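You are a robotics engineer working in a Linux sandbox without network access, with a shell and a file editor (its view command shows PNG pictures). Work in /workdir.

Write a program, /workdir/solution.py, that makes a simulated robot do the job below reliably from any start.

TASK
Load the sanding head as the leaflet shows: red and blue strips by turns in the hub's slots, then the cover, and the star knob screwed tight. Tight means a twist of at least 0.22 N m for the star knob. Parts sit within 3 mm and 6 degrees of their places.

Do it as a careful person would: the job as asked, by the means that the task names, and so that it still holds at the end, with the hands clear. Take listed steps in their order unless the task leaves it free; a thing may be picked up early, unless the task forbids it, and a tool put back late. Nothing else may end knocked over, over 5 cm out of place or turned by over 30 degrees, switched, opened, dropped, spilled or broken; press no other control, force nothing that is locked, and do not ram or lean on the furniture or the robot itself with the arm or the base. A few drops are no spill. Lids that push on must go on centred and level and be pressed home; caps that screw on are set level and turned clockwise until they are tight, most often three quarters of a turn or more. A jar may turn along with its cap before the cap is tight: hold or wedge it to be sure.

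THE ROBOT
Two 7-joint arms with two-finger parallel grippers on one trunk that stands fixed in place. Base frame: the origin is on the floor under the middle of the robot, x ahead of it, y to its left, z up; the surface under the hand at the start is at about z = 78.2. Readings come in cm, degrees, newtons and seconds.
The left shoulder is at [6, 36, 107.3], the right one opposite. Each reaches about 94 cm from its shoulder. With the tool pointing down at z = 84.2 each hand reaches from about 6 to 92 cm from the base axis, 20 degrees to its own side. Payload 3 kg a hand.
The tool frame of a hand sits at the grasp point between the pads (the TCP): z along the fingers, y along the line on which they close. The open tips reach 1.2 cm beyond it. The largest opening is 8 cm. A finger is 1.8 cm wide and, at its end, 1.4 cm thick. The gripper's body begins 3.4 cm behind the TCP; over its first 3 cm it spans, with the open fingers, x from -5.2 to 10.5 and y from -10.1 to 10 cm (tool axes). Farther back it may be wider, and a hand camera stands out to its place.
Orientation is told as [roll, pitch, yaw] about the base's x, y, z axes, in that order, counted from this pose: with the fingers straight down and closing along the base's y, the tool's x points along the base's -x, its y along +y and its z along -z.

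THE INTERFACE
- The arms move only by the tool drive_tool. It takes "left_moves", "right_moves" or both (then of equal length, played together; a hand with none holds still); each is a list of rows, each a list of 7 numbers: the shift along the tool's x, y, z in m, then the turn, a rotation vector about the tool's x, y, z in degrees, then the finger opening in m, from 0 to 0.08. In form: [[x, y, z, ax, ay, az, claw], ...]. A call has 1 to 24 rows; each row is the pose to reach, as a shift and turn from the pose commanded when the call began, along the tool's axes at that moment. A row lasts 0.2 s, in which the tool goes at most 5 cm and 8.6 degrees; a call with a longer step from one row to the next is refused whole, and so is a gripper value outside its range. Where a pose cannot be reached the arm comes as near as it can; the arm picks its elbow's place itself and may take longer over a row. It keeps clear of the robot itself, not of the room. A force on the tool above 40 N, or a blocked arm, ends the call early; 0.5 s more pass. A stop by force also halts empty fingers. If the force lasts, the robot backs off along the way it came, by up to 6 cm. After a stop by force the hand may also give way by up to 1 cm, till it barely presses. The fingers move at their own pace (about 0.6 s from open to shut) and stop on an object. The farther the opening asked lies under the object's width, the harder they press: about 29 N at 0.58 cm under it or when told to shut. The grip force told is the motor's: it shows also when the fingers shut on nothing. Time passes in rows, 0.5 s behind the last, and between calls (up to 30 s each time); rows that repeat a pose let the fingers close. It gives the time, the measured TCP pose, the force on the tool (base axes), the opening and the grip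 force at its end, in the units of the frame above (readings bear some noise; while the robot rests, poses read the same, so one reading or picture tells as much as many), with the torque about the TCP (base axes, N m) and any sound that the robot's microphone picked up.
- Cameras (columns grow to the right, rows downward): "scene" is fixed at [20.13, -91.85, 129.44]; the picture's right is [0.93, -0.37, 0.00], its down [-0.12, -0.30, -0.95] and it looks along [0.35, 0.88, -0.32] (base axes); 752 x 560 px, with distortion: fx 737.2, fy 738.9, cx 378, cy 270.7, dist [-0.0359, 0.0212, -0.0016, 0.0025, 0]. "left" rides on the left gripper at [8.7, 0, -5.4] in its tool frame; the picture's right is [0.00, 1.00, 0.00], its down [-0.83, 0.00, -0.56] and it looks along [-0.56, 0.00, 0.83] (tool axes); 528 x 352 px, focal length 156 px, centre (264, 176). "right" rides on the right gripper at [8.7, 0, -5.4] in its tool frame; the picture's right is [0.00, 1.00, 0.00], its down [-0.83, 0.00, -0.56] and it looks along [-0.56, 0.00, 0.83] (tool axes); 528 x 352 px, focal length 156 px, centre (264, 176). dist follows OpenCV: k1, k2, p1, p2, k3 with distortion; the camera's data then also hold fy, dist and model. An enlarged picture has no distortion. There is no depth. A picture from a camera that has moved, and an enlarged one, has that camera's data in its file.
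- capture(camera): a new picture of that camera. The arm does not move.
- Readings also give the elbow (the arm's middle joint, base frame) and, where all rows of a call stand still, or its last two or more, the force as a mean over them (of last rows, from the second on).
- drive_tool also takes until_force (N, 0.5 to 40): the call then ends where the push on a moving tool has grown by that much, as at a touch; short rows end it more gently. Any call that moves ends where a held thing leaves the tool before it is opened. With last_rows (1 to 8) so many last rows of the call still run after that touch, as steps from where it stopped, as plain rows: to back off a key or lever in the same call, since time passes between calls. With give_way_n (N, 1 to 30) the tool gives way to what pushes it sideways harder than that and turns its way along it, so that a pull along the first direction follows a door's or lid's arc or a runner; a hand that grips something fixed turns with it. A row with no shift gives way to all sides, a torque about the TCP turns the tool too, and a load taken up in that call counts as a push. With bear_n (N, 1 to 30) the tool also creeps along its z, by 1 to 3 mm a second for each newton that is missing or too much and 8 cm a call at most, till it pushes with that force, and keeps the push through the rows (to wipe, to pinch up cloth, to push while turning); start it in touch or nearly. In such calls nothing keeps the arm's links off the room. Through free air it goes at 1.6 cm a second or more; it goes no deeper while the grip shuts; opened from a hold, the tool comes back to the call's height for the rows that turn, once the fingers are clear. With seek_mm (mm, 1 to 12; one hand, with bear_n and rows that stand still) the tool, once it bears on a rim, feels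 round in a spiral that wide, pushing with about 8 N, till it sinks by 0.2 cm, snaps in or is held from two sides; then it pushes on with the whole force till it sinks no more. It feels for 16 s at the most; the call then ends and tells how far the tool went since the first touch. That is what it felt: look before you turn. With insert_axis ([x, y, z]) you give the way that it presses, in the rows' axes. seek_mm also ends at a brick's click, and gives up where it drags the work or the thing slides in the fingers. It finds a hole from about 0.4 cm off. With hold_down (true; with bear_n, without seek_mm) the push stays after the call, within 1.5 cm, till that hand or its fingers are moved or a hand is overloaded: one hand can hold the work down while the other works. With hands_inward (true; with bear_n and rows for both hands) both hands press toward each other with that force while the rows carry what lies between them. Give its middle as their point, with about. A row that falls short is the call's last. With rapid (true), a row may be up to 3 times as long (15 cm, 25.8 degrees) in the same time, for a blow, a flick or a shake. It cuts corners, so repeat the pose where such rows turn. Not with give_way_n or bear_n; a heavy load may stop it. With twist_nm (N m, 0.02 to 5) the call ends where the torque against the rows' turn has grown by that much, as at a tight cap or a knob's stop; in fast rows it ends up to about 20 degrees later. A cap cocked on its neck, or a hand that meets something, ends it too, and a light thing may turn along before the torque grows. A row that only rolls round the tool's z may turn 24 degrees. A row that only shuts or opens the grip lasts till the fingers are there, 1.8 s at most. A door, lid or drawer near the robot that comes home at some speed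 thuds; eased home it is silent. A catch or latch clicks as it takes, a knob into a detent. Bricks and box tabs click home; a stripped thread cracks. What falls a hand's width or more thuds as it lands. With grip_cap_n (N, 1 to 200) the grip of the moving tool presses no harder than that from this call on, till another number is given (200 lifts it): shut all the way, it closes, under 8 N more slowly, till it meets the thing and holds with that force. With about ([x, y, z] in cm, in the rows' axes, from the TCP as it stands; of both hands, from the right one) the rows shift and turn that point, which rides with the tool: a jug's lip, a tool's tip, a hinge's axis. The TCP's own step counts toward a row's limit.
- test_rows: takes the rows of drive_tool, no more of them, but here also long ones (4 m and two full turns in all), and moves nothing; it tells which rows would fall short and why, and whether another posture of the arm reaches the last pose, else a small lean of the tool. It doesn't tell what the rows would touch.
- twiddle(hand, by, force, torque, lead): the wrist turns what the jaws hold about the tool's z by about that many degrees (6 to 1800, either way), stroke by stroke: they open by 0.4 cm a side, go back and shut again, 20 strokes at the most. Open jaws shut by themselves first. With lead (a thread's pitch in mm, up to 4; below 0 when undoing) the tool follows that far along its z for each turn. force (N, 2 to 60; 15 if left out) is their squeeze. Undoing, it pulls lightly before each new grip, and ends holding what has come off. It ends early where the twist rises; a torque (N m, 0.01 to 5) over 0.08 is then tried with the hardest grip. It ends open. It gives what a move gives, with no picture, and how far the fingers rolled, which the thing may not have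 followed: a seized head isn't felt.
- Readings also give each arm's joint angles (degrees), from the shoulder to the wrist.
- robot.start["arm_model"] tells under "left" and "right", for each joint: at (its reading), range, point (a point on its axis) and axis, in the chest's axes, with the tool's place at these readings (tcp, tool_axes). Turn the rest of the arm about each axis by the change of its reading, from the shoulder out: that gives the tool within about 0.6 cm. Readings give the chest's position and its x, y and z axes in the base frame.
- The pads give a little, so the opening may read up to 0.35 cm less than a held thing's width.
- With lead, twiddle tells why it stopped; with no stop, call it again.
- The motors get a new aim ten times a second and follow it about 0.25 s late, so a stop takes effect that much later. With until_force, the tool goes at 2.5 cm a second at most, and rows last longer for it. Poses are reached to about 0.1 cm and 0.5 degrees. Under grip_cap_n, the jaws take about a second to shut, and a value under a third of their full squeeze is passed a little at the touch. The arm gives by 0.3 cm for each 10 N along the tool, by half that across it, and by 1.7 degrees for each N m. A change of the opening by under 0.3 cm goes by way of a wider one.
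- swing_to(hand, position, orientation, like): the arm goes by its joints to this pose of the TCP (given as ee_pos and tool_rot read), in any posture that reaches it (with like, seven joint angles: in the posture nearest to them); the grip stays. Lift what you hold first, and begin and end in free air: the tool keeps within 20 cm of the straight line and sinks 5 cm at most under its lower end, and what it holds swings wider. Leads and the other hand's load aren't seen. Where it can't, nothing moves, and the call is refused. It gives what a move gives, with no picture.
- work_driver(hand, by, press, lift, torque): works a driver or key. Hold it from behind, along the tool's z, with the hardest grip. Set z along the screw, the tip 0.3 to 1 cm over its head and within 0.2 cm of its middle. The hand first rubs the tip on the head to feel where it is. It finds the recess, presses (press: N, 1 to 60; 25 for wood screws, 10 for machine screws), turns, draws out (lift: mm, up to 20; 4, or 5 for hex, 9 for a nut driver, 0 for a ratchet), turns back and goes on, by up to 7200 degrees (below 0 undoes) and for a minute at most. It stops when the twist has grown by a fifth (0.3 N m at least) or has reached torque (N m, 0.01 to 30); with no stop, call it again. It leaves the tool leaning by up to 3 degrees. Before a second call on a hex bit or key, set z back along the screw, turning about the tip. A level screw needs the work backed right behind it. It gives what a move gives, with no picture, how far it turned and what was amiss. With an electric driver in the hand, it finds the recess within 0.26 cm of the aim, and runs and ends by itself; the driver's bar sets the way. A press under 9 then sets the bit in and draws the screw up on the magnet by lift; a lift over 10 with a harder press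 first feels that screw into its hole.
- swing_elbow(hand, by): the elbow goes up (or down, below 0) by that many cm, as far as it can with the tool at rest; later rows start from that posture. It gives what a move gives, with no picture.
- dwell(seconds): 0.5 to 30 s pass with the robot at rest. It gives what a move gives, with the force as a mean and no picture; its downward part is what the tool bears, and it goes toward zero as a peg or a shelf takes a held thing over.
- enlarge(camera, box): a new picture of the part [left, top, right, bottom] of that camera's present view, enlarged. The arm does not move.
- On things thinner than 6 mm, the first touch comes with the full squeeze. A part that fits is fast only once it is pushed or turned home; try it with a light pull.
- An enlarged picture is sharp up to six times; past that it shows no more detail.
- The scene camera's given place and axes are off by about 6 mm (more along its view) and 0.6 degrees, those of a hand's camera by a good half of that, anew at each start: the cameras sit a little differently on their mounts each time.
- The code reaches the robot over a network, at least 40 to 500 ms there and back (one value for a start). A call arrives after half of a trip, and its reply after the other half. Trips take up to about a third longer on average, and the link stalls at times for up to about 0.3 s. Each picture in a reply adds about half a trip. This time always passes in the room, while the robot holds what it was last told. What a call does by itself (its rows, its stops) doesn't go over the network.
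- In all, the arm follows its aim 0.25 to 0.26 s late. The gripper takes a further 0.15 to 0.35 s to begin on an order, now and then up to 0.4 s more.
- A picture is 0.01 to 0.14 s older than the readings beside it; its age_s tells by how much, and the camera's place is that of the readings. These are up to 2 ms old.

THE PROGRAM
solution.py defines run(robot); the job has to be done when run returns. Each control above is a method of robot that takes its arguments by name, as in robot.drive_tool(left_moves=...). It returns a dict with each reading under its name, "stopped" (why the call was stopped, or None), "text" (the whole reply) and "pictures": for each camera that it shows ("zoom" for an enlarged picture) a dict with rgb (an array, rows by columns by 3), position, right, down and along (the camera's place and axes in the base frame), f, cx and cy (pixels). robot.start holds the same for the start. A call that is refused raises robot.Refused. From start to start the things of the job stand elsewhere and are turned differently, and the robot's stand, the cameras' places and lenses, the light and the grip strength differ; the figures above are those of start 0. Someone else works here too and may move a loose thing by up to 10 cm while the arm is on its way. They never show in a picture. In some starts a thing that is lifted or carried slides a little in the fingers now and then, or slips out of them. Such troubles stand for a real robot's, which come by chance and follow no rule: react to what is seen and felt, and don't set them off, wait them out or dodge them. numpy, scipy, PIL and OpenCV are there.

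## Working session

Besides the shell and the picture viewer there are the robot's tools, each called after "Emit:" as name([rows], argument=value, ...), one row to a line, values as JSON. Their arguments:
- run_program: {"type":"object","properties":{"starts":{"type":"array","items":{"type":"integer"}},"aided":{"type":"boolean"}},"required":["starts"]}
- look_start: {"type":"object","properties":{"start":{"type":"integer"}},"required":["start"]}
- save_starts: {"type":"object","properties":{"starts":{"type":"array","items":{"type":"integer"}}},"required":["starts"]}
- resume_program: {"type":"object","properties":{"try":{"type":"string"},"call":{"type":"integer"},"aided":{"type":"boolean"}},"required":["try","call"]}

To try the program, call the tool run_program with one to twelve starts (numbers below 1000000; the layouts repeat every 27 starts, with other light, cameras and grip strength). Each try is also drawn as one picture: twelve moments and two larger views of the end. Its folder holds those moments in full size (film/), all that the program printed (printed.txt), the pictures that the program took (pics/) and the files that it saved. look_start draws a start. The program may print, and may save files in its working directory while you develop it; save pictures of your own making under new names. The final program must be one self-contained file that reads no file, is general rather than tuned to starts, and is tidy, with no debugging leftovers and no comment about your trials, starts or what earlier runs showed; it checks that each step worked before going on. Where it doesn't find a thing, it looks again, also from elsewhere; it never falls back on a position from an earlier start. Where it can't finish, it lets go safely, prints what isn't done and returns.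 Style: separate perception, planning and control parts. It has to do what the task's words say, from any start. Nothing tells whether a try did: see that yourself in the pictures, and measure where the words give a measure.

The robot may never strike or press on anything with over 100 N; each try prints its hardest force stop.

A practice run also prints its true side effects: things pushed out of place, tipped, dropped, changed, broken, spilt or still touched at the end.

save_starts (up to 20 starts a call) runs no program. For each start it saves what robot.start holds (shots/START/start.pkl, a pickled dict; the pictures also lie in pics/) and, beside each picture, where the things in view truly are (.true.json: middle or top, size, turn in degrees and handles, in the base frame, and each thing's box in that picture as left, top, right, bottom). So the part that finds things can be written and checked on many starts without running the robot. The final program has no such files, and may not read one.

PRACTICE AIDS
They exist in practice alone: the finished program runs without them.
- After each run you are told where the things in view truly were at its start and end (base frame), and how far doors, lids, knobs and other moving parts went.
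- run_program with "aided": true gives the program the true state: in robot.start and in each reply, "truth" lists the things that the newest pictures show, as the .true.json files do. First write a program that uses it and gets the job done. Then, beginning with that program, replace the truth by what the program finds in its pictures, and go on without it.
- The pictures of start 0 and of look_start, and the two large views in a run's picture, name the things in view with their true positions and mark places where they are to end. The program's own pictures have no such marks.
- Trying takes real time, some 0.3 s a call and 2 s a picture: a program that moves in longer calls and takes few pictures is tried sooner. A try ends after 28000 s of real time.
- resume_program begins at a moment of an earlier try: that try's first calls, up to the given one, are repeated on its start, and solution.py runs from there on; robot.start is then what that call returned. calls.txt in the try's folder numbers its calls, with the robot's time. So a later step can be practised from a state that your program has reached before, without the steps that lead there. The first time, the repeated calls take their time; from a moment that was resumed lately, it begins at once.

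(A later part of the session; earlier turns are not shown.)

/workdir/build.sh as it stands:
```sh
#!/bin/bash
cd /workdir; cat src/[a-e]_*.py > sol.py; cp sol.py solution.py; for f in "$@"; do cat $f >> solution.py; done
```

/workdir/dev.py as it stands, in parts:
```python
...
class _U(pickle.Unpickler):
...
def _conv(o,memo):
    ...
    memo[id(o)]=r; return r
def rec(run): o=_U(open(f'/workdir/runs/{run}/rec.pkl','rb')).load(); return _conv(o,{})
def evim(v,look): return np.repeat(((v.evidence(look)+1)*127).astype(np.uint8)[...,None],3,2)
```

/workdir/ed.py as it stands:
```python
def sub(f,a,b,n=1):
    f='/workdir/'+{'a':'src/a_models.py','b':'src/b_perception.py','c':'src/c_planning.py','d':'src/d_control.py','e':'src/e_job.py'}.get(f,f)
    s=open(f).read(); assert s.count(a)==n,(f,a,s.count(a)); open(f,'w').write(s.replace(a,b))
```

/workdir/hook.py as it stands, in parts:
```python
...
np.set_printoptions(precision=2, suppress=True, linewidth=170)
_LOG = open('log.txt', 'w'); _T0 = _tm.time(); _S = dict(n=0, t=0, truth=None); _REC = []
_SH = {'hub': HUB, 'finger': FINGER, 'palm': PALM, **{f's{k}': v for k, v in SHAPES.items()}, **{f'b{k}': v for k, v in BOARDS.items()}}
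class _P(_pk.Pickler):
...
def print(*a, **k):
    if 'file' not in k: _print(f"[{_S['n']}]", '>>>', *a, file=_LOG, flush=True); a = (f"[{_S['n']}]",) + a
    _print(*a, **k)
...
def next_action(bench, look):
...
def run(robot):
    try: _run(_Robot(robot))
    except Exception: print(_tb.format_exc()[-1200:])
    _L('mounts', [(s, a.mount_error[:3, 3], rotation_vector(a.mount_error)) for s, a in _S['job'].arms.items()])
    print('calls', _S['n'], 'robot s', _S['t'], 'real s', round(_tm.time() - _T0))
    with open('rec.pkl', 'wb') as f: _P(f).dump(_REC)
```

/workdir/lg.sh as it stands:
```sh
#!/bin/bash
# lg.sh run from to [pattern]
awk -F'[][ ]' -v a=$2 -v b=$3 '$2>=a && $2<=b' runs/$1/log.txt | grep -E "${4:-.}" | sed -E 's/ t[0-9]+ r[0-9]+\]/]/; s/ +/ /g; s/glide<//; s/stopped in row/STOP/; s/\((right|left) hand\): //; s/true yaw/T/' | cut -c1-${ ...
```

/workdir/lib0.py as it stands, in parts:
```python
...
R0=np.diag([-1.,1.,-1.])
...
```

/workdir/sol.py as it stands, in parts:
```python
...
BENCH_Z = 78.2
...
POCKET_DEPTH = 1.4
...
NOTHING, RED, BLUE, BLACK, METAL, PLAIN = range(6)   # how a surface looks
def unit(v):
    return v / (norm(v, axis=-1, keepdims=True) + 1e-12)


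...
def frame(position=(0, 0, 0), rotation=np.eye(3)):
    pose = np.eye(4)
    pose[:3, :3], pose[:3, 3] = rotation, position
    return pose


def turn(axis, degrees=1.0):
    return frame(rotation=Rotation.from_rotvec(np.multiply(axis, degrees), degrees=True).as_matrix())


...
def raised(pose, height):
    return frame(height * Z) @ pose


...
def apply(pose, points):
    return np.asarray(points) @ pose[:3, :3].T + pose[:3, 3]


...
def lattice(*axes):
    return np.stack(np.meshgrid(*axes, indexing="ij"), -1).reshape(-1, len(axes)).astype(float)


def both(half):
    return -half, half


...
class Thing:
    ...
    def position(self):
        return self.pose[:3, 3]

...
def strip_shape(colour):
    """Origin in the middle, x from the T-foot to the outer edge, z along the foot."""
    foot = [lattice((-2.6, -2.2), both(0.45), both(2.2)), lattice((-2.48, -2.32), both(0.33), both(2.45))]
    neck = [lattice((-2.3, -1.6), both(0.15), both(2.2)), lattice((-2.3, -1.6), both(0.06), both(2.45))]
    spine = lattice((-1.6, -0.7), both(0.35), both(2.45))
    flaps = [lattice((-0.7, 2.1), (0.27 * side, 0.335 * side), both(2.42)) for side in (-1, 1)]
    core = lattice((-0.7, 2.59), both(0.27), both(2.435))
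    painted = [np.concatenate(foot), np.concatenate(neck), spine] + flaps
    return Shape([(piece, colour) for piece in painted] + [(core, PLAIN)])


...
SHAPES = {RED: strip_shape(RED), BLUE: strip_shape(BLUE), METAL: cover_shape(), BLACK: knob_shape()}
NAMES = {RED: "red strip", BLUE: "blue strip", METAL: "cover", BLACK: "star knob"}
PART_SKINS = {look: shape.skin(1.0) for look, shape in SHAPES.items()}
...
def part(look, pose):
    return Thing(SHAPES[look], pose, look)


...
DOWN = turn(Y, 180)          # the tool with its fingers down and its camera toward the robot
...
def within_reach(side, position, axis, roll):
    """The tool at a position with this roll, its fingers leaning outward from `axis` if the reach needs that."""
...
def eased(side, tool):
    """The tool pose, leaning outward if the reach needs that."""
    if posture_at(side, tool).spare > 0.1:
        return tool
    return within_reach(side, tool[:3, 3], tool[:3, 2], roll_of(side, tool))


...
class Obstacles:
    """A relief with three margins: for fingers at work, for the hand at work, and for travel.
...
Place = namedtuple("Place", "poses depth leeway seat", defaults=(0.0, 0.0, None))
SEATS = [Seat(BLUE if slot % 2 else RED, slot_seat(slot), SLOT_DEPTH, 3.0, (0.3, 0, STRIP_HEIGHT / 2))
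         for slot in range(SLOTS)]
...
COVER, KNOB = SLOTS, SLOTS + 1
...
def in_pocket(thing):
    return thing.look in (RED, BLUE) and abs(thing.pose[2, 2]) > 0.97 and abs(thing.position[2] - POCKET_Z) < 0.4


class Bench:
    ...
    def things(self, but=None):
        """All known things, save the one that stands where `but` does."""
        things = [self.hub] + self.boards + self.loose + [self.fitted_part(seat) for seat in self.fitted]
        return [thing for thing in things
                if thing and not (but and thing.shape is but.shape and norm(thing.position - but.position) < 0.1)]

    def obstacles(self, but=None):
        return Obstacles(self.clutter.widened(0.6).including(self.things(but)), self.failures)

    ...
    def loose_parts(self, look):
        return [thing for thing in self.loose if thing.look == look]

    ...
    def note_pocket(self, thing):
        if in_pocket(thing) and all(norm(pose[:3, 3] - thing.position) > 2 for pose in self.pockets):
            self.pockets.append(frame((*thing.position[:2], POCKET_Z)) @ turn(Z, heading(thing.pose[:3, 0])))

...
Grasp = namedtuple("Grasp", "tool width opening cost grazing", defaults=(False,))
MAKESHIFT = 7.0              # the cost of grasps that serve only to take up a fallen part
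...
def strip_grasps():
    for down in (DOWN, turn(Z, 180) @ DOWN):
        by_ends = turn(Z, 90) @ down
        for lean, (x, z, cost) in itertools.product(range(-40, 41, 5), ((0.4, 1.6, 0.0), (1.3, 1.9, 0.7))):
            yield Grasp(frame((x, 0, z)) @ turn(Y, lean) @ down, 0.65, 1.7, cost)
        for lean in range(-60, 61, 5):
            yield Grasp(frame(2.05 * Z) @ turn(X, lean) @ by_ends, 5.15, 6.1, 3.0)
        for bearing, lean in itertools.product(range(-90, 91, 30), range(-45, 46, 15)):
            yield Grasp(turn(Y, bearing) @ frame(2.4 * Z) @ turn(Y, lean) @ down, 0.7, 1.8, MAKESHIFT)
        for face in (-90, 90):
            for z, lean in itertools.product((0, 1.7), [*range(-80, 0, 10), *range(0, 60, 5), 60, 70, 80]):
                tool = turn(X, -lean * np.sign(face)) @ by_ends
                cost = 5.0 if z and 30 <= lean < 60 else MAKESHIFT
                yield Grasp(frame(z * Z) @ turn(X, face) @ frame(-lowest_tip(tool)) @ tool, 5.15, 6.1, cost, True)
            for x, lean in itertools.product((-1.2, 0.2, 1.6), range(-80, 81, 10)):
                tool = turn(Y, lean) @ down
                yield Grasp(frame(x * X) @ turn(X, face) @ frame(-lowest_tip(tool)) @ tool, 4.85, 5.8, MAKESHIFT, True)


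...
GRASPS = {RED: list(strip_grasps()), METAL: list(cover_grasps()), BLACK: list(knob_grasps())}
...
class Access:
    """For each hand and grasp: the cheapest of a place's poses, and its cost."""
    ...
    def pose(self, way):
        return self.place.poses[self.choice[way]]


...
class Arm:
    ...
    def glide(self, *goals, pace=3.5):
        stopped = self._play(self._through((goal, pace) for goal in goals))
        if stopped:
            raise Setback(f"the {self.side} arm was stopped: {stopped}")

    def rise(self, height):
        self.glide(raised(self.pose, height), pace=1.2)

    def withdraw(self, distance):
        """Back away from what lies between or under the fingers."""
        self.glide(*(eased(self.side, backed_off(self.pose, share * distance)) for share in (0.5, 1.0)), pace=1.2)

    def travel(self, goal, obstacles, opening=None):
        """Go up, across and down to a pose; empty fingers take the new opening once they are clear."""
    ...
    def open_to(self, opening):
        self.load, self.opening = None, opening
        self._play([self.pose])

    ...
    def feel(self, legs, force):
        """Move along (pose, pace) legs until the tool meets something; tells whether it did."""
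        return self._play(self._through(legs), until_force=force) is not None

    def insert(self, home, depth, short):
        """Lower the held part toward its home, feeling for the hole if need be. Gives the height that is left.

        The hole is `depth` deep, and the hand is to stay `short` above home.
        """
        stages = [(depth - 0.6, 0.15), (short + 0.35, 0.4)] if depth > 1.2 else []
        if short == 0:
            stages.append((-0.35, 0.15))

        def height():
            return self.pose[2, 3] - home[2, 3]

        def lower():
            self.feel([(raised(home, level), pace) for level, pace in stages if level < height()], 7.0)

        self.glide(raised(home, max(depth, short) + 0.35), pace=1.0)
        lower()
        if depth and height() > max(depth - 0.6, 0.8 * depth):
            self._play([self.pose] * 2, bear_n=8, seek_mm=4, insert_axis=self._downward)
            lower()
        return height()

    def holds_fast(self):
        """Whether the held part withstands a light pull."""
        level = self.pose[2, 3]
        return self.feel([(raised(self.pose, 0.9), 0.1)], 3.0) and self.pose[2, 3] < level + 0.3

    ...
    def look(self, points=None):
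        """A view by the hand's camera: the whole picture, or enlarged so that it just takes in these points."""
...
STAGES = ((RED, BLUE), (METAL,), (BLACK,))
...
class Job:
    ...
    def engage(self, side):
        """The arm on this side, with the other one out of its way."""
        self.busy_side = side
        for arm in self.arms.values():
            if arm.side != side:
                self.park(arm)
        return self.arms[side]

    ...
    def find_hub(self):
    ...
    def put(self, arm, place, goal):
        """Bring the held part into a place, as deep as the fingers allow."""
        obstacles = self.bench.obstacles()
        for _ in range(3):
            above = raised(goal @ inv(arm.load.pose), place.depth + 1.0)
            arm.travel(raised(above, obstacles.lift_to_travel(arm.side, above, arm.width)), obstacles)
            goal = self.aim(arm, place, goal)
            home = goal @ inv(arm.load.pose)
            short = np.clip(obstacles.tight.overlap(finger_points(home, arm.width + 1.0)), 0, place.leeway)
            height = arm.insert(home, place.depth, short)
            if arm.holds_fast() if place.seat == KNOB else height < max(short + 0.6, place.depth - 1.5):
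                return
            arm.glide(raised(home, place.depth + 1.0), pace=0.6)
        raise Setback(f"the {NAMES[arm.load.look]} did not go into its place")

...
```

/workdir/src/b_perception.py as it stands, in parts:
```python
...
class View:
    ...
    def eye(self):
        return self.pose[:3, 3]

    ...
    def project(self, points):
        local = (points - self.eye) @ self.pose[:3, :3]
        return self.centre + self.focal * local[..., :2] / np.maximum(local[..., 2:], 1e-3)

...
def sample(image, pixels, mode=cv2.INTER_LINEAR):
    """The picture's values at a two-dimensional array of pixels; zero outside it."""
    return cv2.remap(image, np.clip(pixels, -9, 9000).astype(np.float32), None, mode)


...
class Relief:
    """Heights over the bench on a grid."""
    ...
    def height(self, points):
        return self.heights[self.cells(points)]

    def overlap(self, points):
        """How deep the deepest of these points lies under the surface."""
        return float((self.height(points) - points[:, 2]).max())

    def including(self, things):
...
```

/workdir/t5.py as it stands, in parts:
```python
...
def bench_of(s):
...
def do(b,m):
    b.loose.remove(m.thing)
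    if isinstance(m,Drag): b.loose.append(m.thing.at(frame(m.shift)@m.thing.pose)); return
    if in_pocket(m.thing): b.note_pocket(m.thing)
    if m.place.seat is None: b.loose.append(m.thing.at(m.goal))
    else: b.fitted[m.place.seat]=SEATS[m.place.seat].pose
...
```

```bash
cd /workdir && python - <<'E'
from ed import sub
sub('a','(0.27 * side, 0.335 * side)','(0.265 * side, 0.325 * side)')
sub('a','both(0.27), both(2.435)','both(0.265), both(2.435)')
sub('d','''        """Lower the held part toward its home, feeling for the hole if need be. Gives the height that is left.
''','''        """Lower the held part toward its home, feeling for the hole if need be; tells whether it went in.
''')
sub('d','''            lower()
        return height()
''','''            lower()
        beside = norm(self.pose[:2, 3] - home[:2, 3]) > 0.6
        return height() < max(short + 0.6, depth - 1.5) and not beside
''')
sub('e','''            height = arm.insert(home, place.depth, short)
            if arm.holds_fast() if place.seat == KNOB else height < max(short + 0.6, place.depth - 1.5):
                return
            arm.glide(raised(home, place.depth + 1.0), pace=0.6)
''','''            went_in = arm.insert(home, place.depth, short)
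            if arm.holds_fast() if place.seat == KNOB else went_in:
                return
            arm.rise(home[2, 3] + place.depth + 1.0 - arm.pose[2, 3])
''')
sub('c','''        for face in (-90, 90):
''','''        for edge, lean in itertools.product((-90, 90), range(-60, 61, 10)):
            yield Grasp(turn(Y, edge) @ frame(2.2 * Z) @ turn(X, lean) @ by_ends, 4.85, 5.8, MAKESHIFT)
        for face in (-90, 90):
''')
# hook: stream records to disk
sub('hook.py',"_REC = []\n","_RF = open('rec.pkl', 'wb')\nclass _Rec(list):\n    def append(s, r): _P(_RF).dump(r); _RF.flush(); list.append(s, 0)\n_REC = _Rec()\n")
sub('hook.py',"    with open('rec.pkl', 'wb') as f: _P(f).dump(_REC)\n","")
sub('hook.py',"'real s', round(_tm.time() - _T0))","'real s', round(_tm.time() - _T0), 'cpu', round(_tm.process_time()), 'MB', __import__('resource').getrusage(0).ru_maxrss // 1024)")
sub('dev.py',"def rec(run): o=_U(open(f'/workdir/runs/{run}/rec.pkl','rb')).load(); return _conv(o,{})","""def rec(run):
    f=open(f'/workdir/runs/{run}/rec.pkl','rb'); o=[]
    while True:
        try: o.append(_U(f).load())
        except EOFError: break
    return _conv(o[0] if isinstance(o[0],list) else o,{})""")
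E
./build.sh hook.py
cat > mc.py <<'E'
from t5 import *
from scipy.optimize import minimize
import copy
def settle(look,xy,relief,rng):
    skin=SHAPES[look].skin(0.35); R0=frame(rotation=Rotation.random(random_state=rng).as_matrix())
    f=lambda v:relief.overlap(apply(frame((*xy,0))@turn(v)@R0,skin))
    v=np.zeros(3)
    for _ in range(3): v=minimize(f,v,method='Nelder-Mead',options=dict(initial_simplex=v+np.r_[np.zeros((1,3)),8*np.eye(3)],xatol=.1,fatol=.002)).x
    return part(look,frame((*xy,f(v)))@turn(v)@R0)
def case(seed):
    rng=np.random.default_rng(seed); s=int(rng.integers(27)); b=bench_of(s); hub=b.hub.position
    kind=seed%4; look=(RED,BLUE,METAL,BLACK)[kind]
    nf={RED:int(rng.integers(5)),BLUE:5+int(rng.integers(5)),METAL:10,BLACK:11}[look]
    for n in (list(rng.permutation([0,2,4,6,8]))+list(rng.permutation([1,3,5,7,9]))+[10])[:nf]:
        t=min(b.loose_parts(SEATS[n].look),key=lambda t:t.position[0]); b.loose.remove(t); b.note_pocket(t); b.fitted[int(n)]=SEATS[n].pose
    t=min(b.loose_parts(look),key=lambda t:t.position[0]); b.loose.remove(t); b.note_pocket(t)
    relief=Relief().including(b.things())
    while True:
        xy=(t.position+rng.random()*(hub-t.position))[:2]+rng.normal(0,4,2)
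        th=settle(look,xy,relief,rng)
        if look in(RED,BLUE) and rng.random()<0.2:
            p=frame((*xy,0))@turn(Z,rng.random()*360)@turn(Y,rng.choice([0,90,-90])); z=relief.overlap(apply(p,SHAPES[look].skin(0.3))); th=part(look,raised(p,z))
            if z>81.8: continue
        if th.position[2]<82.3: break
    b.loose.append(th); return s,b,th
if __name__=='__main__':
  for seed in map(int,sys.argv[1:]):
    s,b,th=case(seed); looks=[l for l in STAGES if th.look in l][0]; log=[]; d0=f'{NAMES[th.look][:4]} {th.position.round(1)} up {th.pose[2,:3].round(1)}'; ok=False
    for _ in range(16):
        m=next_action(b,looks)
        if m is None: break
        log.append('D' if isinstance(m,Drag) else '.' if in_pocket(m.thing) and m.thing is not th else 'S' if m.place.seat is None else 'F')
        do(b,m)
        if m.thing is th:
            if log[-1]=='F': ok=True; break
            th=b.loose[-1]
    print(seed,'ok' if ok else 'FAIL',''.join(log),'start',s,b.hub.position[:2],d0,*([] if ok else ['end',th.position.round(1)]),flush=True)
E
(timeout 560 python mc.py $(seq 0 79) > p1.txt 2>&1 &) ; timeout 560 python mc.py $(seq 80 159) > p2.txt 2>&1; sleep 10; cat p1.txt p2.txt | awk '{print $2,$3}' | tr -d . | sort | uniq -c; grep -h FAIL p1.txt p2.txt
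```

```text
      6  
      2 "/workdir/mcpy", line
      4 "/workdir/solpy", line
      2 (most recent
      2 = (move
      2 = norm(tools[:,
      1 FAIL DDD
      2 FAIL DDDD
      2 FAIL start
      2 ok DDF
      1 ok DDSF
      3 ok DF
      6 ok DSF
     23 ok F
     17 ok SF
      1 ok SSF
      2 too many
3 FAIL  start 21 [77.5  0. ] star [91.2 -6.4 79.7] up [0.  0.8 0.5] end [91.2 -6.4 79.7]
4 FAIL DDDD..... start 19 [72.5  0. ] red  [81.7 -7.4 79.1] up [-0.1 -1.  -0.1] end [90.8 -4.8 79.1]
7 FAIL  start 25 [67.5  0. ] star [65.1 -7.6 79.7] up [ 0.6 -0.6  0.6] end [65.1 -7.6 79.7]
85 FAIL DDDD start 19 [72.5  0. ] blue [80.2  8.9 79.2] up [-0.2  1.  -0.1] end [89.4  5.2 79.2]
124 FAIL DDD...... start 23 [ 72.5 -10. ] red  [80.1 -5.  80.2] up [ 0.6 -0.8  0. ] end [90.5 -6.7 80.2]
```

```bash
cd /workdir && W=200 ./lg.sh 017_start32 168 300 '>>>|PLAN|recognise\+|places|sight|close_on|rise|check_seat' | head -32; python mc.py $(( $(grep -c start p1.txt) )) 2>&1 | tail -3; cat > t9.py <<'E'
from mc import *
s,b,th=case(int(sys.argv[1])); print(th.look,th.pose)
E
python t9.py $(grep -c start p1.txt)
```

```text
[168] #59 sight blue [77.69 22.18 81.55] yaw -86.2 tilt 0.1 (0.95 0.91 1.00) moved 0.16 0.3 | err [-0.01 -0.02 -0.05] T -86.0 tilt 0
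[169] feel<close_on<pick l 14 [77.76, 21.72, 83.25] e [ 0.05 -0.06 0.1 ] w 1.72 F [-0.1, -0.3, -0.5] M [0.02, -0.01, 0.01] q7 -73 elb 122 
[170] open_to<close_on<pick l 1 [77.76, 21.71, 83.24] e [ 0. -0.01 -0.01] w 0.61 F [-0.2, 0.6, 1.0] M [-0.02, -0.03, 0.01] q7 -73 elb 122 
[171] rise<pick l 4 [77.67, 21.75, 85.54] e [-0.09 0.04 -0.1 ] w 0.61 F [0.2, 0.9, 0.3] M [0.01, 0.02, 0.02] q7 -74 elb 123 
[172] >>> Setback: the blue strip slipped out of the fingers.
[184] #60 places 2 [(0.49, 79.0, 12.9, 79.6)]
[190] PLAN #65 DRAG left blue [79.74 11.83 78.6 ] yaw -101.8 tilt 89.9 by [4.83 1.29 0. ] lean 20 3s
[201] PLAN #70 right w5.2 c3.0 blue [ 79.85 -13.12 81.56] yaw -93.7 tilt 0.1 -> 1 lean 5/5 spare 5.0/3.8 roll 68/36 13s STUCK ['blue [84.34 13.12 78.64] yaw -102.1 tilt 89.9']
[206] #71 sight blue [ 79.66 -13.02 81.59] yaw -92.7 tilt 0.2 (0.99 0.93 1.00) moved 0.22 1.0 | err [ 0.06 0.08 -0.01] T -92.0 tilt 0
[207] feel<close_on<pick r 14 [79.75, -12.89, 83.52] e [ 0.08 0.13 -0.12] w 6.15 F [0.3, -0.5, -0.4] M [0.0, 0.01, 0.02] q7 29 elb 118 
[208] open_to<close_on<pick r 1 [79.75, -12.89, 83.53] e [0. 0. 0.01] w 5.1 F [-0.1, 0.1, 0.0] M [-0.01, 0.03, 0.03] q7 29 elb 118 
[209] rise<pick r 3 [79.73, -12.92, 85.95] e [-0.02 -0.03 0.02] w 5.1 F [-0.8, 0.1, -0.6] M [0.0, -0.06, 0.02] q7 29 elb 119 
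[218] #74 check_seat blue [75.6 0.75 83.94] yaw -57.7 tilt 0.2 (0.55 0.39 0.90) moved 0.31 3.4 | err [ 0.1 0.55 -0.26] T -57.0 tilt 1
[224] #76 check_seat blue [75.47 0.27 84.25] yaw -57.4 tilt 0.4 (0.89 0.82 0.98) moved 0.03 0.5 | err [-0.03 0.07 0.05] T -57.0 tilt 1
[224] PLAN #77 left w5.2 c3.0 blue [87.09 22.74 81.53] yaw -88.8 tilt 0.1 -> 5 lean 10/10 spare 1.8/5.4 roll -57/119 2s STUCK ['blue [84.34 13.12 78.64] yaw -102.1 tilt 89.9']
[229] #78 sight blue [86.84 22.77 81.54] yaw -86.3 tilt 0.1 (0.99 0.92 1.00) moved 0.25 2.5 | err [ 0.04 -0.03 -0.06] T -86.0 tilt 0
[230] feel<close_on<pick l 14 [86.43, 22.89, 83.88] e [-0.42 0.11 0.29] w 6.06 F [0.3, -0.1, -0.1] M [-0.04, -0.02, 0.0] q7 22 elb 114 
[231] open_to<close_on<pick l 1 [86.43, 22.88, 83.88] e [ 0. -0.01 0. ] w 5.12 F [0.0, -0.8, 0.4] M [0.0, -0.01, 0.01] q7 22 elb 114 
[232] rise<pick l 4 [86.59, 22.85, 86.32] e [ 0.16 -0.03 0.04] w 5.12 F [-0.5, -0.2, 0.1] M [-0.01, -0.01, -0.04] q7 22 elb 115 
[250] #85 check_seat blue [72.85 9.9 84.22] yaw 86.8 tilt 0.4 (0.99 0.90 0.96) moved 0.04 0.5 | err [-0.05 -0. 0.02] T 87.0 tilt 0
[250] PLAN #86 none (1, 2) STUCK ['blue [84.34 13.12 78.64] yaw -102.1 tilt 89.9']
[256] #88 check_seat blue [77.73 5.95 89.07] yaw 15.7 tilt 0.3 (0.10 0.23 0.01) moved 0.03 0.7 | err [2.23 5.75 4.87] T -57.0 tilt 1
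[268] #89 places 2 [(0.52, 84.6, 13.6, 78.8)]
    off_centre = norm(tools[:, :2] @ (0, 0, 1.17, 1) - thing.position[:2], axis=1) / 2
                      ~~~~~^^^^^^^
IndexError: too many indices for array: array is 1-dimensional, but 2 were indexed
3 [[  0.27  -0.96   0.    71.7 ]
 [ -0.96  -0.27  -0.   -23.78]
 [  0.    -0.    -1.    80.39]
 [  0.     0.     0.     1.  ]]
```

```bash
cd /workdir && ls runs/017_start32/ && cat > t9.py <<'E'
from t5 import *
def full(s):
    b=bench_of(s)
    for t in list(b.loose):
        if t.look in (RED,BLUE): b.loose.remove(t)
    b.fitted={n:SEATS[n].pose for n in range(10) if n!=7}; return b
G=[g for g in GRASPS[RED] if g.grazing and g.tool[1,2]<0]
for s in (5,3):
  b=full(s); ob=b.obstacles(); h=b.hub.position; print(h)
  for dx in range(20,4,-2):
    line=f'{h[0]+dx:5.1f} '
    for yaw in (-102,-80,-57,-35):
        for dy in range(10,-11,-2):
            p=frame((h[0]+dx,h[1]+dy,78.62))@turn(Z,yaw)@turn(X,90)
            if ob.tight.overlap(apply(p,PART_SKINS[RED]))>0.3: line+='#'; continue
            c=Access(G,Place(p[None],POCKET_DEPTH),ob).costs
            line+='.lrB'[int(np.isfinite(c[0]).any())+2*int(np.isfinite(c[1]).any())]
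        line+='   '
    print(line)
E
time python t9.py
```

```text
log.txt
pics
printed.txt
solution.py
[72.5  5.  86.8]
 92.5 ll.........   #..........   ...........   ...........   
 90.5 #l.........   #..........   ...........   #..........   
 88.5 #.ll.......   #..........   #..........   #.........r   
 86.5 #.l.......r   #l.........   #..........   #..........   
 84.5 #........r#   #ll.......#   #..........   ##.........   
 82.5 #l.#.#....#   #...##.#..#   ##..#.##..#   ##..#.#...#   
 80.5 ##.#####..#   #..#####.r#   ########..#   #########.#   
 78.5 ###########   ###########   ###########   ###########   
[77.5  0.  86.8]
 97.5 ...........   ...........   ...........   ...........   
 95.5 ...........   ...........   ...........   ...........   
 93.5 ..........#   #..........   ...........   ..........#   
 91.5 #.........#   #........##   .........##   ..........#   
 89.5 #........##   #........##   ##.......##   ##.......##   
 87.5 ##.#.#...##   #...##.#.##   ##..#.##.##   ##..#.#..##   
 85.5 ##.#####.##   #..#####.##   ########.##   ###########   
 83.5 ###########   ###########   ###########   ###########   
real	0m2.810s
user	0m3.222s
sys	0m0.100s
```

```bash
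cd /workdir && python resume.py 017_start48 82 && cat > x5.py <<'E'
def _work(self):
    self.find_hub(); b=self.bench; arm=self.engage('right'); ob=b.obstacles()
    tool=within_reach('right',b.hub.position+2.9*Z,-Z,-40)
    arm.travel(eased('right',raised(tool,3)),ob,3.0); arm.feel([(tool,0.3)],4); arm.open_to(0)
    for h in (0.2,0.2,0.2,0.2,0.2):
        arm.glide(raised(arm.pose,h),pace=0.3); r=self.robot.dwell(seconds=0.5); print(r['right_ee_pos'],r['right_force'],r['right_width'])
    def hub(): arm.look(); print([ (x['centre'],x['yaw'],x['tilt']) for x in (_S['truth'].get('things') if isinstance(_S['truth'],dict) else _S['truth']) if 'slotted' in x['name']])
    hub()
    arm.glide(frame((-14,0,0))@arm.pose,pace=0.6); hub()
    arm.feel([(raised(arm.pose,-1.0),0.15)],25); arm.open_to(3.0); arm.withdraw(4); hub()
    arm.travel(frame((45,0,110))@DOWN,ob,8.0); v=arm.look(); cv2.imwrite('edge.png',v.rgb[...,::-1])
    pl=lattice(np.arange(100,10,-.2),np.arange(60,-60,-.2),[BENCH_Z]).reshape(450,600,3); cv2.imwrite('ortho.png',sample(v.rgb,v.project(pl))[...,::-1])
Job.work=_work
E
./build.sh hook.py res.py x5.py
```

```text
call 244
```

Emit:
resume_program(try="017_start48", call=244, aided=true)

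```text
start 48: the program ran to its end; ended at 725 s after 24 calls; force stops 0; side effects: none; picture: runs/018_start48/film.png
truly, at the start (base frame, cm): red sanding strip middle [69.5, 13.6, 81.6], turned -89.0 degrees; blue sanding strip middle [74.1, 13.7, 81.6], turned -89.0 degrees; red sanding strip middle [83.3, 13.8, 81.6], turned -89.0 degrees; blue sanding strip middle [78.7, 13.8, 81.6], turned -89.0 degrees; red sanding strip middle [71.8, -20.2, 81.6], turned -87.0 degrees; blue sanding strip middle [87.9, 13.9, 81.6], turned -89.0 degrees; red sanding strip middle [76.4, -20.0, 81.6], turned -87.0 degrees; blue sanding strip middle [67.2, -20.4, 81.6], turned -87.0 degrees; red sanding strip middle [81.0, -19.8, 81.6], turned -87.0 degrees; blue sanding strip middle [85.6, -19.6, 81.6], turned -87.0 degrees; hub cover middle [76.1, 25.6, 79.9], turned -134.0 degrees; star knob middle [79.2, -27.4, 80.4], turned -31.0 degrees; rough wooden holder middle [73.5, 42.0, 81.4], turned -160.0 degrees; parts board middle [78.7, 18.3, 79.3], turned -89.0 degrees; rough wooden holder middle [82.0, 44.0, 81.4], turned -162.0 degrees; slotted hub middle [77.5, 0.0, 83.8], turned -90.0 degrees
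truly, at the end (base frame, cm): red sanding strip middle [73.7, 4.3, 84.2], turned 60.0 degrees; blue sanding strip middle [70.4, 5.0, 84.2], turned 96.0 degrees; red sanding strip middle [76.1, -1.5, 84.2], turned -13.0 degrees; blue sanding strip middle [75.8, 1.8, 84.2], turned 24.0 degrees; red sanding strip middle [66.1, -2.5, 84.2], turned -156.0 degrees; blue sanding strip middle [65.8, 0.9, 84.2], turned 167.0 degrees; red sanding strip middle [67.4, 3.7, 84.2], turned 132.0 degrees; blue sanding strip middle [68.3, -4.9, 84.2], turned -119.0 degrees; red sanding strip middle [71.6, -5.6, 84.3], turned -82.0 degrees; blue sanding strip middle [85.2, -10.9, 80.8], turned 175.0 degrees; hub cover middle [76.2, 25.6, 79.9], turned -133.0 degrees; star knob middle [79.2, -27.4, 80.4], turned -31.0 degrees; rough wooden holder middle [73.5, 42.0, 81.4], turned -160.0 degrees; speed dial middle [78.9, -46.8, 80.7], turned to 90.0 degrees (shut 0.0, open 180.0)
truly, parts that move: speed dial turns from 0 (shut) to 180 (open) degrees: 90 at the start, 90 to 90 on the way, 90 at the end; grinder switch slides from 0 (shut) to 12 (open) mm: -0 at the start, -0 to -0 on the way, -0 at the end
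[256] [77.47, -0.11, 89.73] [6.1, 4.0, -2.2] 0.7
[258] [77.45, -0.11, 89.74] [5.9, 1.9, -4.5] 0.75
[260] [77.41, -0.12, 89.77] [5.6, 1.9, -5.8] 0.77
[262] [77.36, -0.13, 89.79] [3.7, 2.7, -9.4] 0.77
[264] [77.3, -0.0, 90.04] [-1.3, 1.6, -16.6] 0.77
[265] [([77.3, 0.1, 83.9], -87.0, 0)]
[266] Giving up: the right arm was stopped: stopped in row 15 (right hand): the held thing left the tool; the commanded pose is now the measured one.
[268] Not done: blue strip in slot 2, cover, star knob.
[268] calls 268 robot s 725.4 real s 590 cpu 2 MB 135
```

```bash
cd /workdir && cat > x5.py <<'E'
def _work(self):
    self.find_hub(); b=self.bench; arm=self.engage('right'); ob=b.obstacles()
    tool=within_reach('right',b.hub.position+2.9*Z,-Z,-15); print(tool[:3,1])
    arm.travel(eased('right',raised(tool,3)),ob,3.0); arm.feel([(tool,0.3)],4); arm.open_to(0)
    def hub(): arm.look(); print(arm.pose[:3,3],arm.width,[ (x['centre'],x['yaw'],x['tilt']) for x in (_S['truth'].get('things') if isinstance(_S['truth'],dict) else _S['truth']) if 'slotted' in x['name']])
    for d in ((-4,0,0),(-10,0,0),(0,2,0),(5,-2,0)):
        arm.glide(frame(d)@arm.pose,pace=0.4); hub()
    arm.open_to(3.0); arm.withdraw(4); hub()
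    arm.travel(frame((45,-20,110))@DOWN,ob,8.0); v=arm.look(); cv2.imwrite('edge.png',v.rgb[...,::-1])
    pl=lattice(np.arange(110,10,-.2),np.arange(60,-60,-.2),[BENCH_Z]).reshape(500,600,3); cv2.imwrite('ortho.png',sample(v.rgb,v.project(pl))[...,::-1])
Job.work=_work
E
./build.sh hook.py res.py x5.py
```

```text
(no output)
```

Emit:
resume_program(try="017_start48", call=244, aided=true)

```text
start 48: the program ran to its end; ended at 719 s after 15 calls; force stops 0; side effects: none; picture: runs/019_start48/film.png
truly, at the start (base frame, cm): red sanding strip middle [69.5, 13.6, 81.6], turned -89.0 degrees; blue sanding strip middle [74.1, 13.7, 81.6], turned -89.0 degrees; red sanding strip middle [83.3, 13.8, 81.6], turned -89.0 degrees; blue sanding strip middle [78.7, 13.8, 81.6], turned -89.0 degrees; red sanding strip middle [71.8, -20.2, 81.6], turned -87.0 degrees; blue sanding strip middle [87.9, 13.9, 81.6], turned -89.0 degrees; red sanding strip middle [76.4, -20.0, 81.6], turned -87.0 degrees; blue sanding strip middle [67.2, -20.4, 81.6], turned -87.0 degrees; red sanding strip middle [81.0, -19.8, 81.6], turned -87.0 degrees; blue sanding strip middle [85.6, -19.6, 81.6], turned -87.0 degrees; hub cover middle [76.1, 25.6, 79.9], turned -134.0 degrees; star knob middle [79.2, -27.4, 80.4], turned -31.0 degrees; rough wooden holder middle [73.5, 42.0, 81.4], turned -160.0 degrees; parts board middle [78.7, 18.3, 79.3], turned -89.0 degrees; rough wooden holder middle [82.0, 44.0, 81.4], turned -162.0 degrees; slotted hub middle [77.5, 0.0, 83.8], turned -90.0 degrees
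truly, at the end (base frame, cm): red sanding strip middle [80.0, 4.8, 84.2], turned 58.0 degrees; blue sanding strip middle [76.8, 5.6, 84.2], turned 95.0 degrees; red sanding strip middle [82.4, -1.0, 84.2], turned -14.0 degrees; blue sanding strip middle [82.2, 2.3, 84.2], turned 22.0 degrees; red sanding strip middle [72.3, -1.7, 84.2], turned -157.0 degrees; blue sanding strip middle [72.1, 1.6, 84.2], turned 166.0 degrees; red sanding strip middle [73.8, 4.4, 84.2], turned 130.0 degrees; blue sanding strip middle [74.4, -4.1, 84.2], turned -123.0 degrees; red sanding strip middle [77.5, -5.0, 84.2], turned -87.0 degrees; blue sanding strip middle [85.2, -10.9, 80.8], turned 175.0 degrees; hub cover middle [76.2, 25.6, 79.9], turned -133.0 degrees; star knob middle [79.2, -27.4, 80.4], turned -31.0 degrees; rough wooden holder middle [73.5, 42.0, 81.4], turned -160.0 degrees; speed dial middle [78.9, -46.8, 80.7], turned to 90.0 degrees (shut 0.0, open 180.0)
truly, parts that move: speed dial turns from 0 (shut) to 180 (open) degrees: 90 at the start, 90 to 90 on the way, 90 at the end
[250] [-1.    0.06 -0.02]
[256] [74.39 -0.14 91.01] 0.88 [([75.7, 0.0, 85.2], -89.0, 15)]
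[257] Giving up: the right arm was stopped: stopped in row 17 (right hand): the held thing left the tool; the commanded pose is now the measured one.
[259] Not done: blue strip in slot 2, cover, star knob.
[259] calls 259 robot s 718.8 real s 40 cpu 1 MB 136
```

```bash
cd /workdir && W=150 ./lg.sh 019_start48 250 270 | grep -v ">>>"
```

```text
[250] raise_elbow<park<engage l 0 [41.88, 49.92, 104.02] e w 6.15 F [-0.7, -0.3, -0.3] M [0.03, -0.02, -0.02] q7 -77 elb 137 SHORT 
[251] travel r 24 [73.85, -4.7, 103.96] e [-0.27 0.06 -0.27] w 2.97 F [0.6, -0.5, 0.1] M [0.03, 0.01, -0.02] q7 -46 elb 126 
[252] travel r 9 [77.46, 0.06, 92.4] e [-0.03 0.06 -0.3 ] w 2.97 F [0.5, 0.0, 0.3] M [0.01, -0.01, 0.01] q7 -55 elb 115 
[253] feel r 11 [77.53, -0.17, 89.89] e [ 0.04 -0.17 0.19] w 2.97 F [0.1, 0.3, 0.1] M [0.03, -0.01, 0.0] q7 -55 elb 115 
[254] open_to r 1 [77.48, -0.15, 89.89] e [-0.05 0.02 0. ] w 0.73 F [-2.5, -0.4, 0.1] M [-0.02, 0.1, 0.01] q7 -55 elb 115 
[255] glide r 11 [74.33, -0.2, 91.03] e [ 0.85 -0.05 1.14] w 0.88 F [14.4, 0.0, 13.3] M [0.01, -0.46, -0.04] q7 -51 elb 121 
[257] glide r 24 [67.93, 0.14, 91.93] e [3.14 0.28 0.92] w 0.01 F [2.6, -1.2, 4.7] M [0.03, -0.1, -0.08] q7 -47 elb 127 STOP 17 the held thing lef 
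[258] travel<park r 24 [41.97, -49.65, 104.15] e [-0.03 0.35 -0.05] w 0.01 F [-0.1, -0.4, 0.0] M [-0.03, 0.0, 0.01] q7 -57 elb 139 
[259] travel<park r 2 [42.03, -50.09, 104.14] e [ 0.03 -0.09 -0.06] w 0.01 F [0.1, -0.5, -0.1] M [0.01, 0.02, 0.01] q7 -58 elb 140 
[259] mounts [('left', array([-0.18, -0.03, -0.32]), array([ 0.3 , -0.43, -0.21])), ('right', array([0.25, 0.26, 0.4 ]), array([-0.07, -0.4 , -0.13]))
```

View /workdir/runs/019_start48/ortho.png

```text
The path /workdir/runs/019_start48/ortho.png does not exist. Please provide a valid path.
```

```bash
cd /workdir && cat > x5.py <<'E'
def _work(self):
    self.find_hub(); b=self.bench; arm=self.engage('right'); ob=b.obstacles()
    arm.travel(frame((45,-20,110))@DOWN,ob,8.0); v=arm.look()
    pl=lattice(np.arange(110,10,-.2),np.arange(60,-60,-.2),[BENCH_Z]).reshape(500,600,3); cv2.imwrite('ortho.png',sample(v.rgb,v.project(pl))[...,::-1])
    def hub():
        arm.look(); h=[x for x in (_S['truth'].get('things') if isinstance(_S['truth'],dict) else _S['truth']) if 'slotted' in x['name']][0]; print(arm.pose[:3,3],arm.width,h['centre'],h['yaw'],h['tilt']); return np.array(h['centre'])+3*Z
    p=b.hub.position
    for z,ds in ((1.5,((-7,0,0),(-7,0,0),(0,0,0))),(2.85,((7,0,0),(7,0,0)))):
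        tool=within_reach('right',p+z*Z,unit(np.array([.15,.08,-1])),-15)
        arm.travel(eased('right',raised(tool,3)),Obstacles(Relief()),3.0); arm.feel([(tool,0.3)],4); arm.open_to(0)
        arm.glide(raised(arm.pose,2.0),pace=0.3); hub()
        for d in ds: arm.glide(frame(d)@arm.pose,pace=0.8); hub()
        arm.feel([(raised(arm.pose,-2.5),0.2)],20); arm.open_to(3.0); arm.withdraw(4); p=hub()
Job.work=_work
E
./build.sh hook.py res.py x5.py
```

```text
(no output)
```

Emit:
resume_program(try="017_start48", call=244, aided=true)

```text
start 48: the program ran to its end; ended at 735 s after 29 calls; force stops 0; side effects: none; picture: runs/020_start48/film.png
truly, at the start (base frame, cm): red sanding strip middle [69.5, 13.6, 81.6], turned -89.0 degrees; blue sanding strip middle [74.1, 13.7, 81.6], turned -89.0 degrees; red sanding strip middle [83.3, 13.8, 81.6], turned -89.0 degrees; blue sanding strip middle [78.7, 13.8, 81.6], turned -89.0 degrees; red sanding strip middle [71.8, -20.2, 81.6], turned -87.0 degrees; blue sanding strip middle [87.9, 13.9, 81.6], turned -89.0 degrees; red sanding strip middle [76.4, -20.0, 81.6], turned -87.0 degrees; blue sanding strip middle [67.2, -20.4, 81.6], turned -87.0 degrees; red sanding strip middle [81.0, -19.8, 81.6], turned -87.0 degrees; blue sanding strip middle [85.6, -19.6, 81.6], turned -87.0 degrees; hub cover middle [76.1, 25.6, 79.9], turned -134.0 degrees; star knob middle [79.2, -27.4, 80.4], turned -31.0 degrees; rough wooden holder middle [73.5, 42.0, 81.4], turned -160.0 degrees; parts board middle [78.7, 18.3, 79.3], turned -89.0 degrees; rough wooden holder middle [82.0, 44.0, 81.4], turned -162.0 degrees; slotted hub middle [77.5, 0.0, 83.8], turned -90.0 degrees
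truly, at the end (base frame, cm): red sanding strip middle [67.8, 4.3, 84.2], turned 55.0 degrees; blue sanding strip middle [64.7, 5.2, 84.2], turned 91.0 degrees; red sanding strip middle [69.9, -1.7, 84.2], turned -17.0 degrees; blue sanding strip middle [69.8, 1.7, 84.2], turned 19.0 degrees; red sanding strip middle [59.8, -1.8, 84.2], turned -161.0 degrees; blue sanding strip middle [59.7, 1.5, 84.2], turned 163.0 degrees; red sanding strip middle [61.6, 4.2, 84.2], turned 126.0 degrees; blue sanding strip middle [61.8, -4.5, 84.2], turned -125.0 degrees; red sanding strip middle [64.9, -5.4, 84.2], turned -89.0 degrees; blue sanding strip middle [85.2, -10.9, 80.8], turned 175.0 degrees; hub cover middle [76.2, 25.6, 79.9], turned -133.0 degrees; star knob middle [79.2, -27.4, 80.4], turned -31.0 degrees; rough wooden holder middle [73.5, 42.0, 81.4], turned -160.0 degrees; speed dial middle [78.9, -46.8, 80.7], turned to 90.0 degrees (shut 0.0, open 180.0)
truly, parts that move: speed dial turns from 0 (shut) to 180 (open) degrees: 90 at the start, 90 to 90 on the way, 90 at the end
[257] [77.2   0.46 89.72] 0.75 [77.8, 0.0, 85.0] -89.0 8
[259] [70.12  0.5  90.33] 0.75 [70.7, 0.0, 85.6] -89.0 8
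[261] [63.25  0.34 90.17] 0.75 [63.8, -0.1, 85.4] -89.0 8
[263] [63.25  0.34 90.17] 0.75 [63.8, -0.1, 85.4] -89.0 8
[267] [62.74  0.54 93.15] 3.04 [64.6, 0.0, 83.8] -88.0 0
[271] Giving up: the right arm was stopped: stopped in row 7 (right hand): the held thing left the tool; the commanded pose is now the measured one.
[273] Not done: blue strip in slot 2, cover, star knob.
[273] calls 273 robot s 734.5 real s 61 cpu 1 MB 140
```

```bash
cd /workdir && W=140 ./lg.sh 020_start48 254 280 | grep -v ">>>"
```

```text
[254] feel r 11 [77.15, 0.34, 88.52] e [-0.34 0.34 0.22] w 2.96 F [-0.1, -0.9, 0.4] M [0.01, 0.04, -0.02] q7 -49 elb 119 STOP 11 the force o
[255] open_to r 1 [77.3, 0.27, 88.68] e [ 0.15 -0.07 0.16] w 0.93 F [5.6, 0.8, 1.1] M [0.03, 0.58, 0.02] q7 -50 elb 118 
[256] glide r 8 [77.14, 0.35, 89.71] e [-0.16 0.08 -0.97] w 0.75 F [0.2, 0.0, -18.2] M [0.06, 0.17, -0.01] q7 -50 elb 119 
[258] glide r 10 [70.06, 0.42, 90.37] e [-0.14 -0.04 0.65] w 0.75 F [0.3, -0.6, -19.9] M [0.04, 0.16, 0.02] q7 -44 elb 126 
[260] glide r 10 [63.18, 0.25, 90.15] e [ 0.06 -0.25 -0.18] w 0.75 F [-0.2, -0.3, -20.0] M [0.11, 0.16, -0.01] q7 -39 elb 130 
[262] glide r 2 [63.19, 0.25, 90.16] e [-0.06 -0.09 -0.01] w 0.75 F [0.1, -1.1, -20.0] M [0.07, 0.19, -0.02] q7 -39 elb 130 
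[264] feel r 14 [63.29, 0.38, 89.28] e [0.04 0.04 1.61] w 0.75 F [1.0, 0.2, -13.8] M [0.06, 0.41, 0.02] q7 -39 elb 129 STOP 12 the force on 
[265] open_to r 1 [63.43, 0.37, 89.57] e [ 0.14 -0.01 0.29] w 3.09 F [2.1, 0.1, 0.4] M [-0.04, -0.02, 0.02] q7 -39 elb 129 
[266] withdraw r 5 [62.68, 0.44, 93.12] e [-0.2 0.03 -0.41] w 3.04 F [-0.6, 0.8, -0.1] M [0.03, 0.0, 0.01] q7 -40 elb 131 
[268] travel r 5 [64.46, -0.08, 92.57] e [-0.14 -0.08 -0.08] w 3.04 F [-0.3, -0.4, 0.0] M [-0.01, -0.02, 0.02] q7 -47 elb 130 
[269] feel r 11 [64.6, 0.01, 89.72] e [0. 0.01 0.07] w 3.04 F [-0.5, -0.3, 0.0] M [-0.02, 0.01, 0.01] q7 -45 elb 129 
[270] open_to r 1 [64.54, 0.02, 89.7] e [-0.06 0.01 -0.02] w 0.84 F [-2.5, 0.1, -0.7] M [-0.05, 0.3, 0.01] q7 -46 elb 129 
[271] glide r 8 [64.67, 0.03, 91.66] e [ 0.13 0.01 -0.04] w 0.0 F [-0.1, 0.5, -0.7] M [0.0, -0.02, 0.0] q7 -46 elb 130 STOP 7 the held thing
[272] travel<park r 24 [41.81, -50.09, 103.84] e [-0.19 -0.09 -0.36] w 0.0 F [0.0, -0.6, 0.2] M [-0.03, -0.01, 0.01] q7 -63 elb 139 
[273] travel<park r 2 [42.16, -50.04, 104.27] e [ 0.16 -0.04 0.07] w 0.0 F [0.3, 0.0, -0.5] M [0.01, -0.01, -0.01] q7 -62 elb 139 
[273] mounts [('left', array([-0.18, -0.03, -0.32]), array([ 0.3 , -0.43, -0.21])), ('right', array([0.25, 0.26, 0.4 ]), array([-0.07, -0.4 
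```

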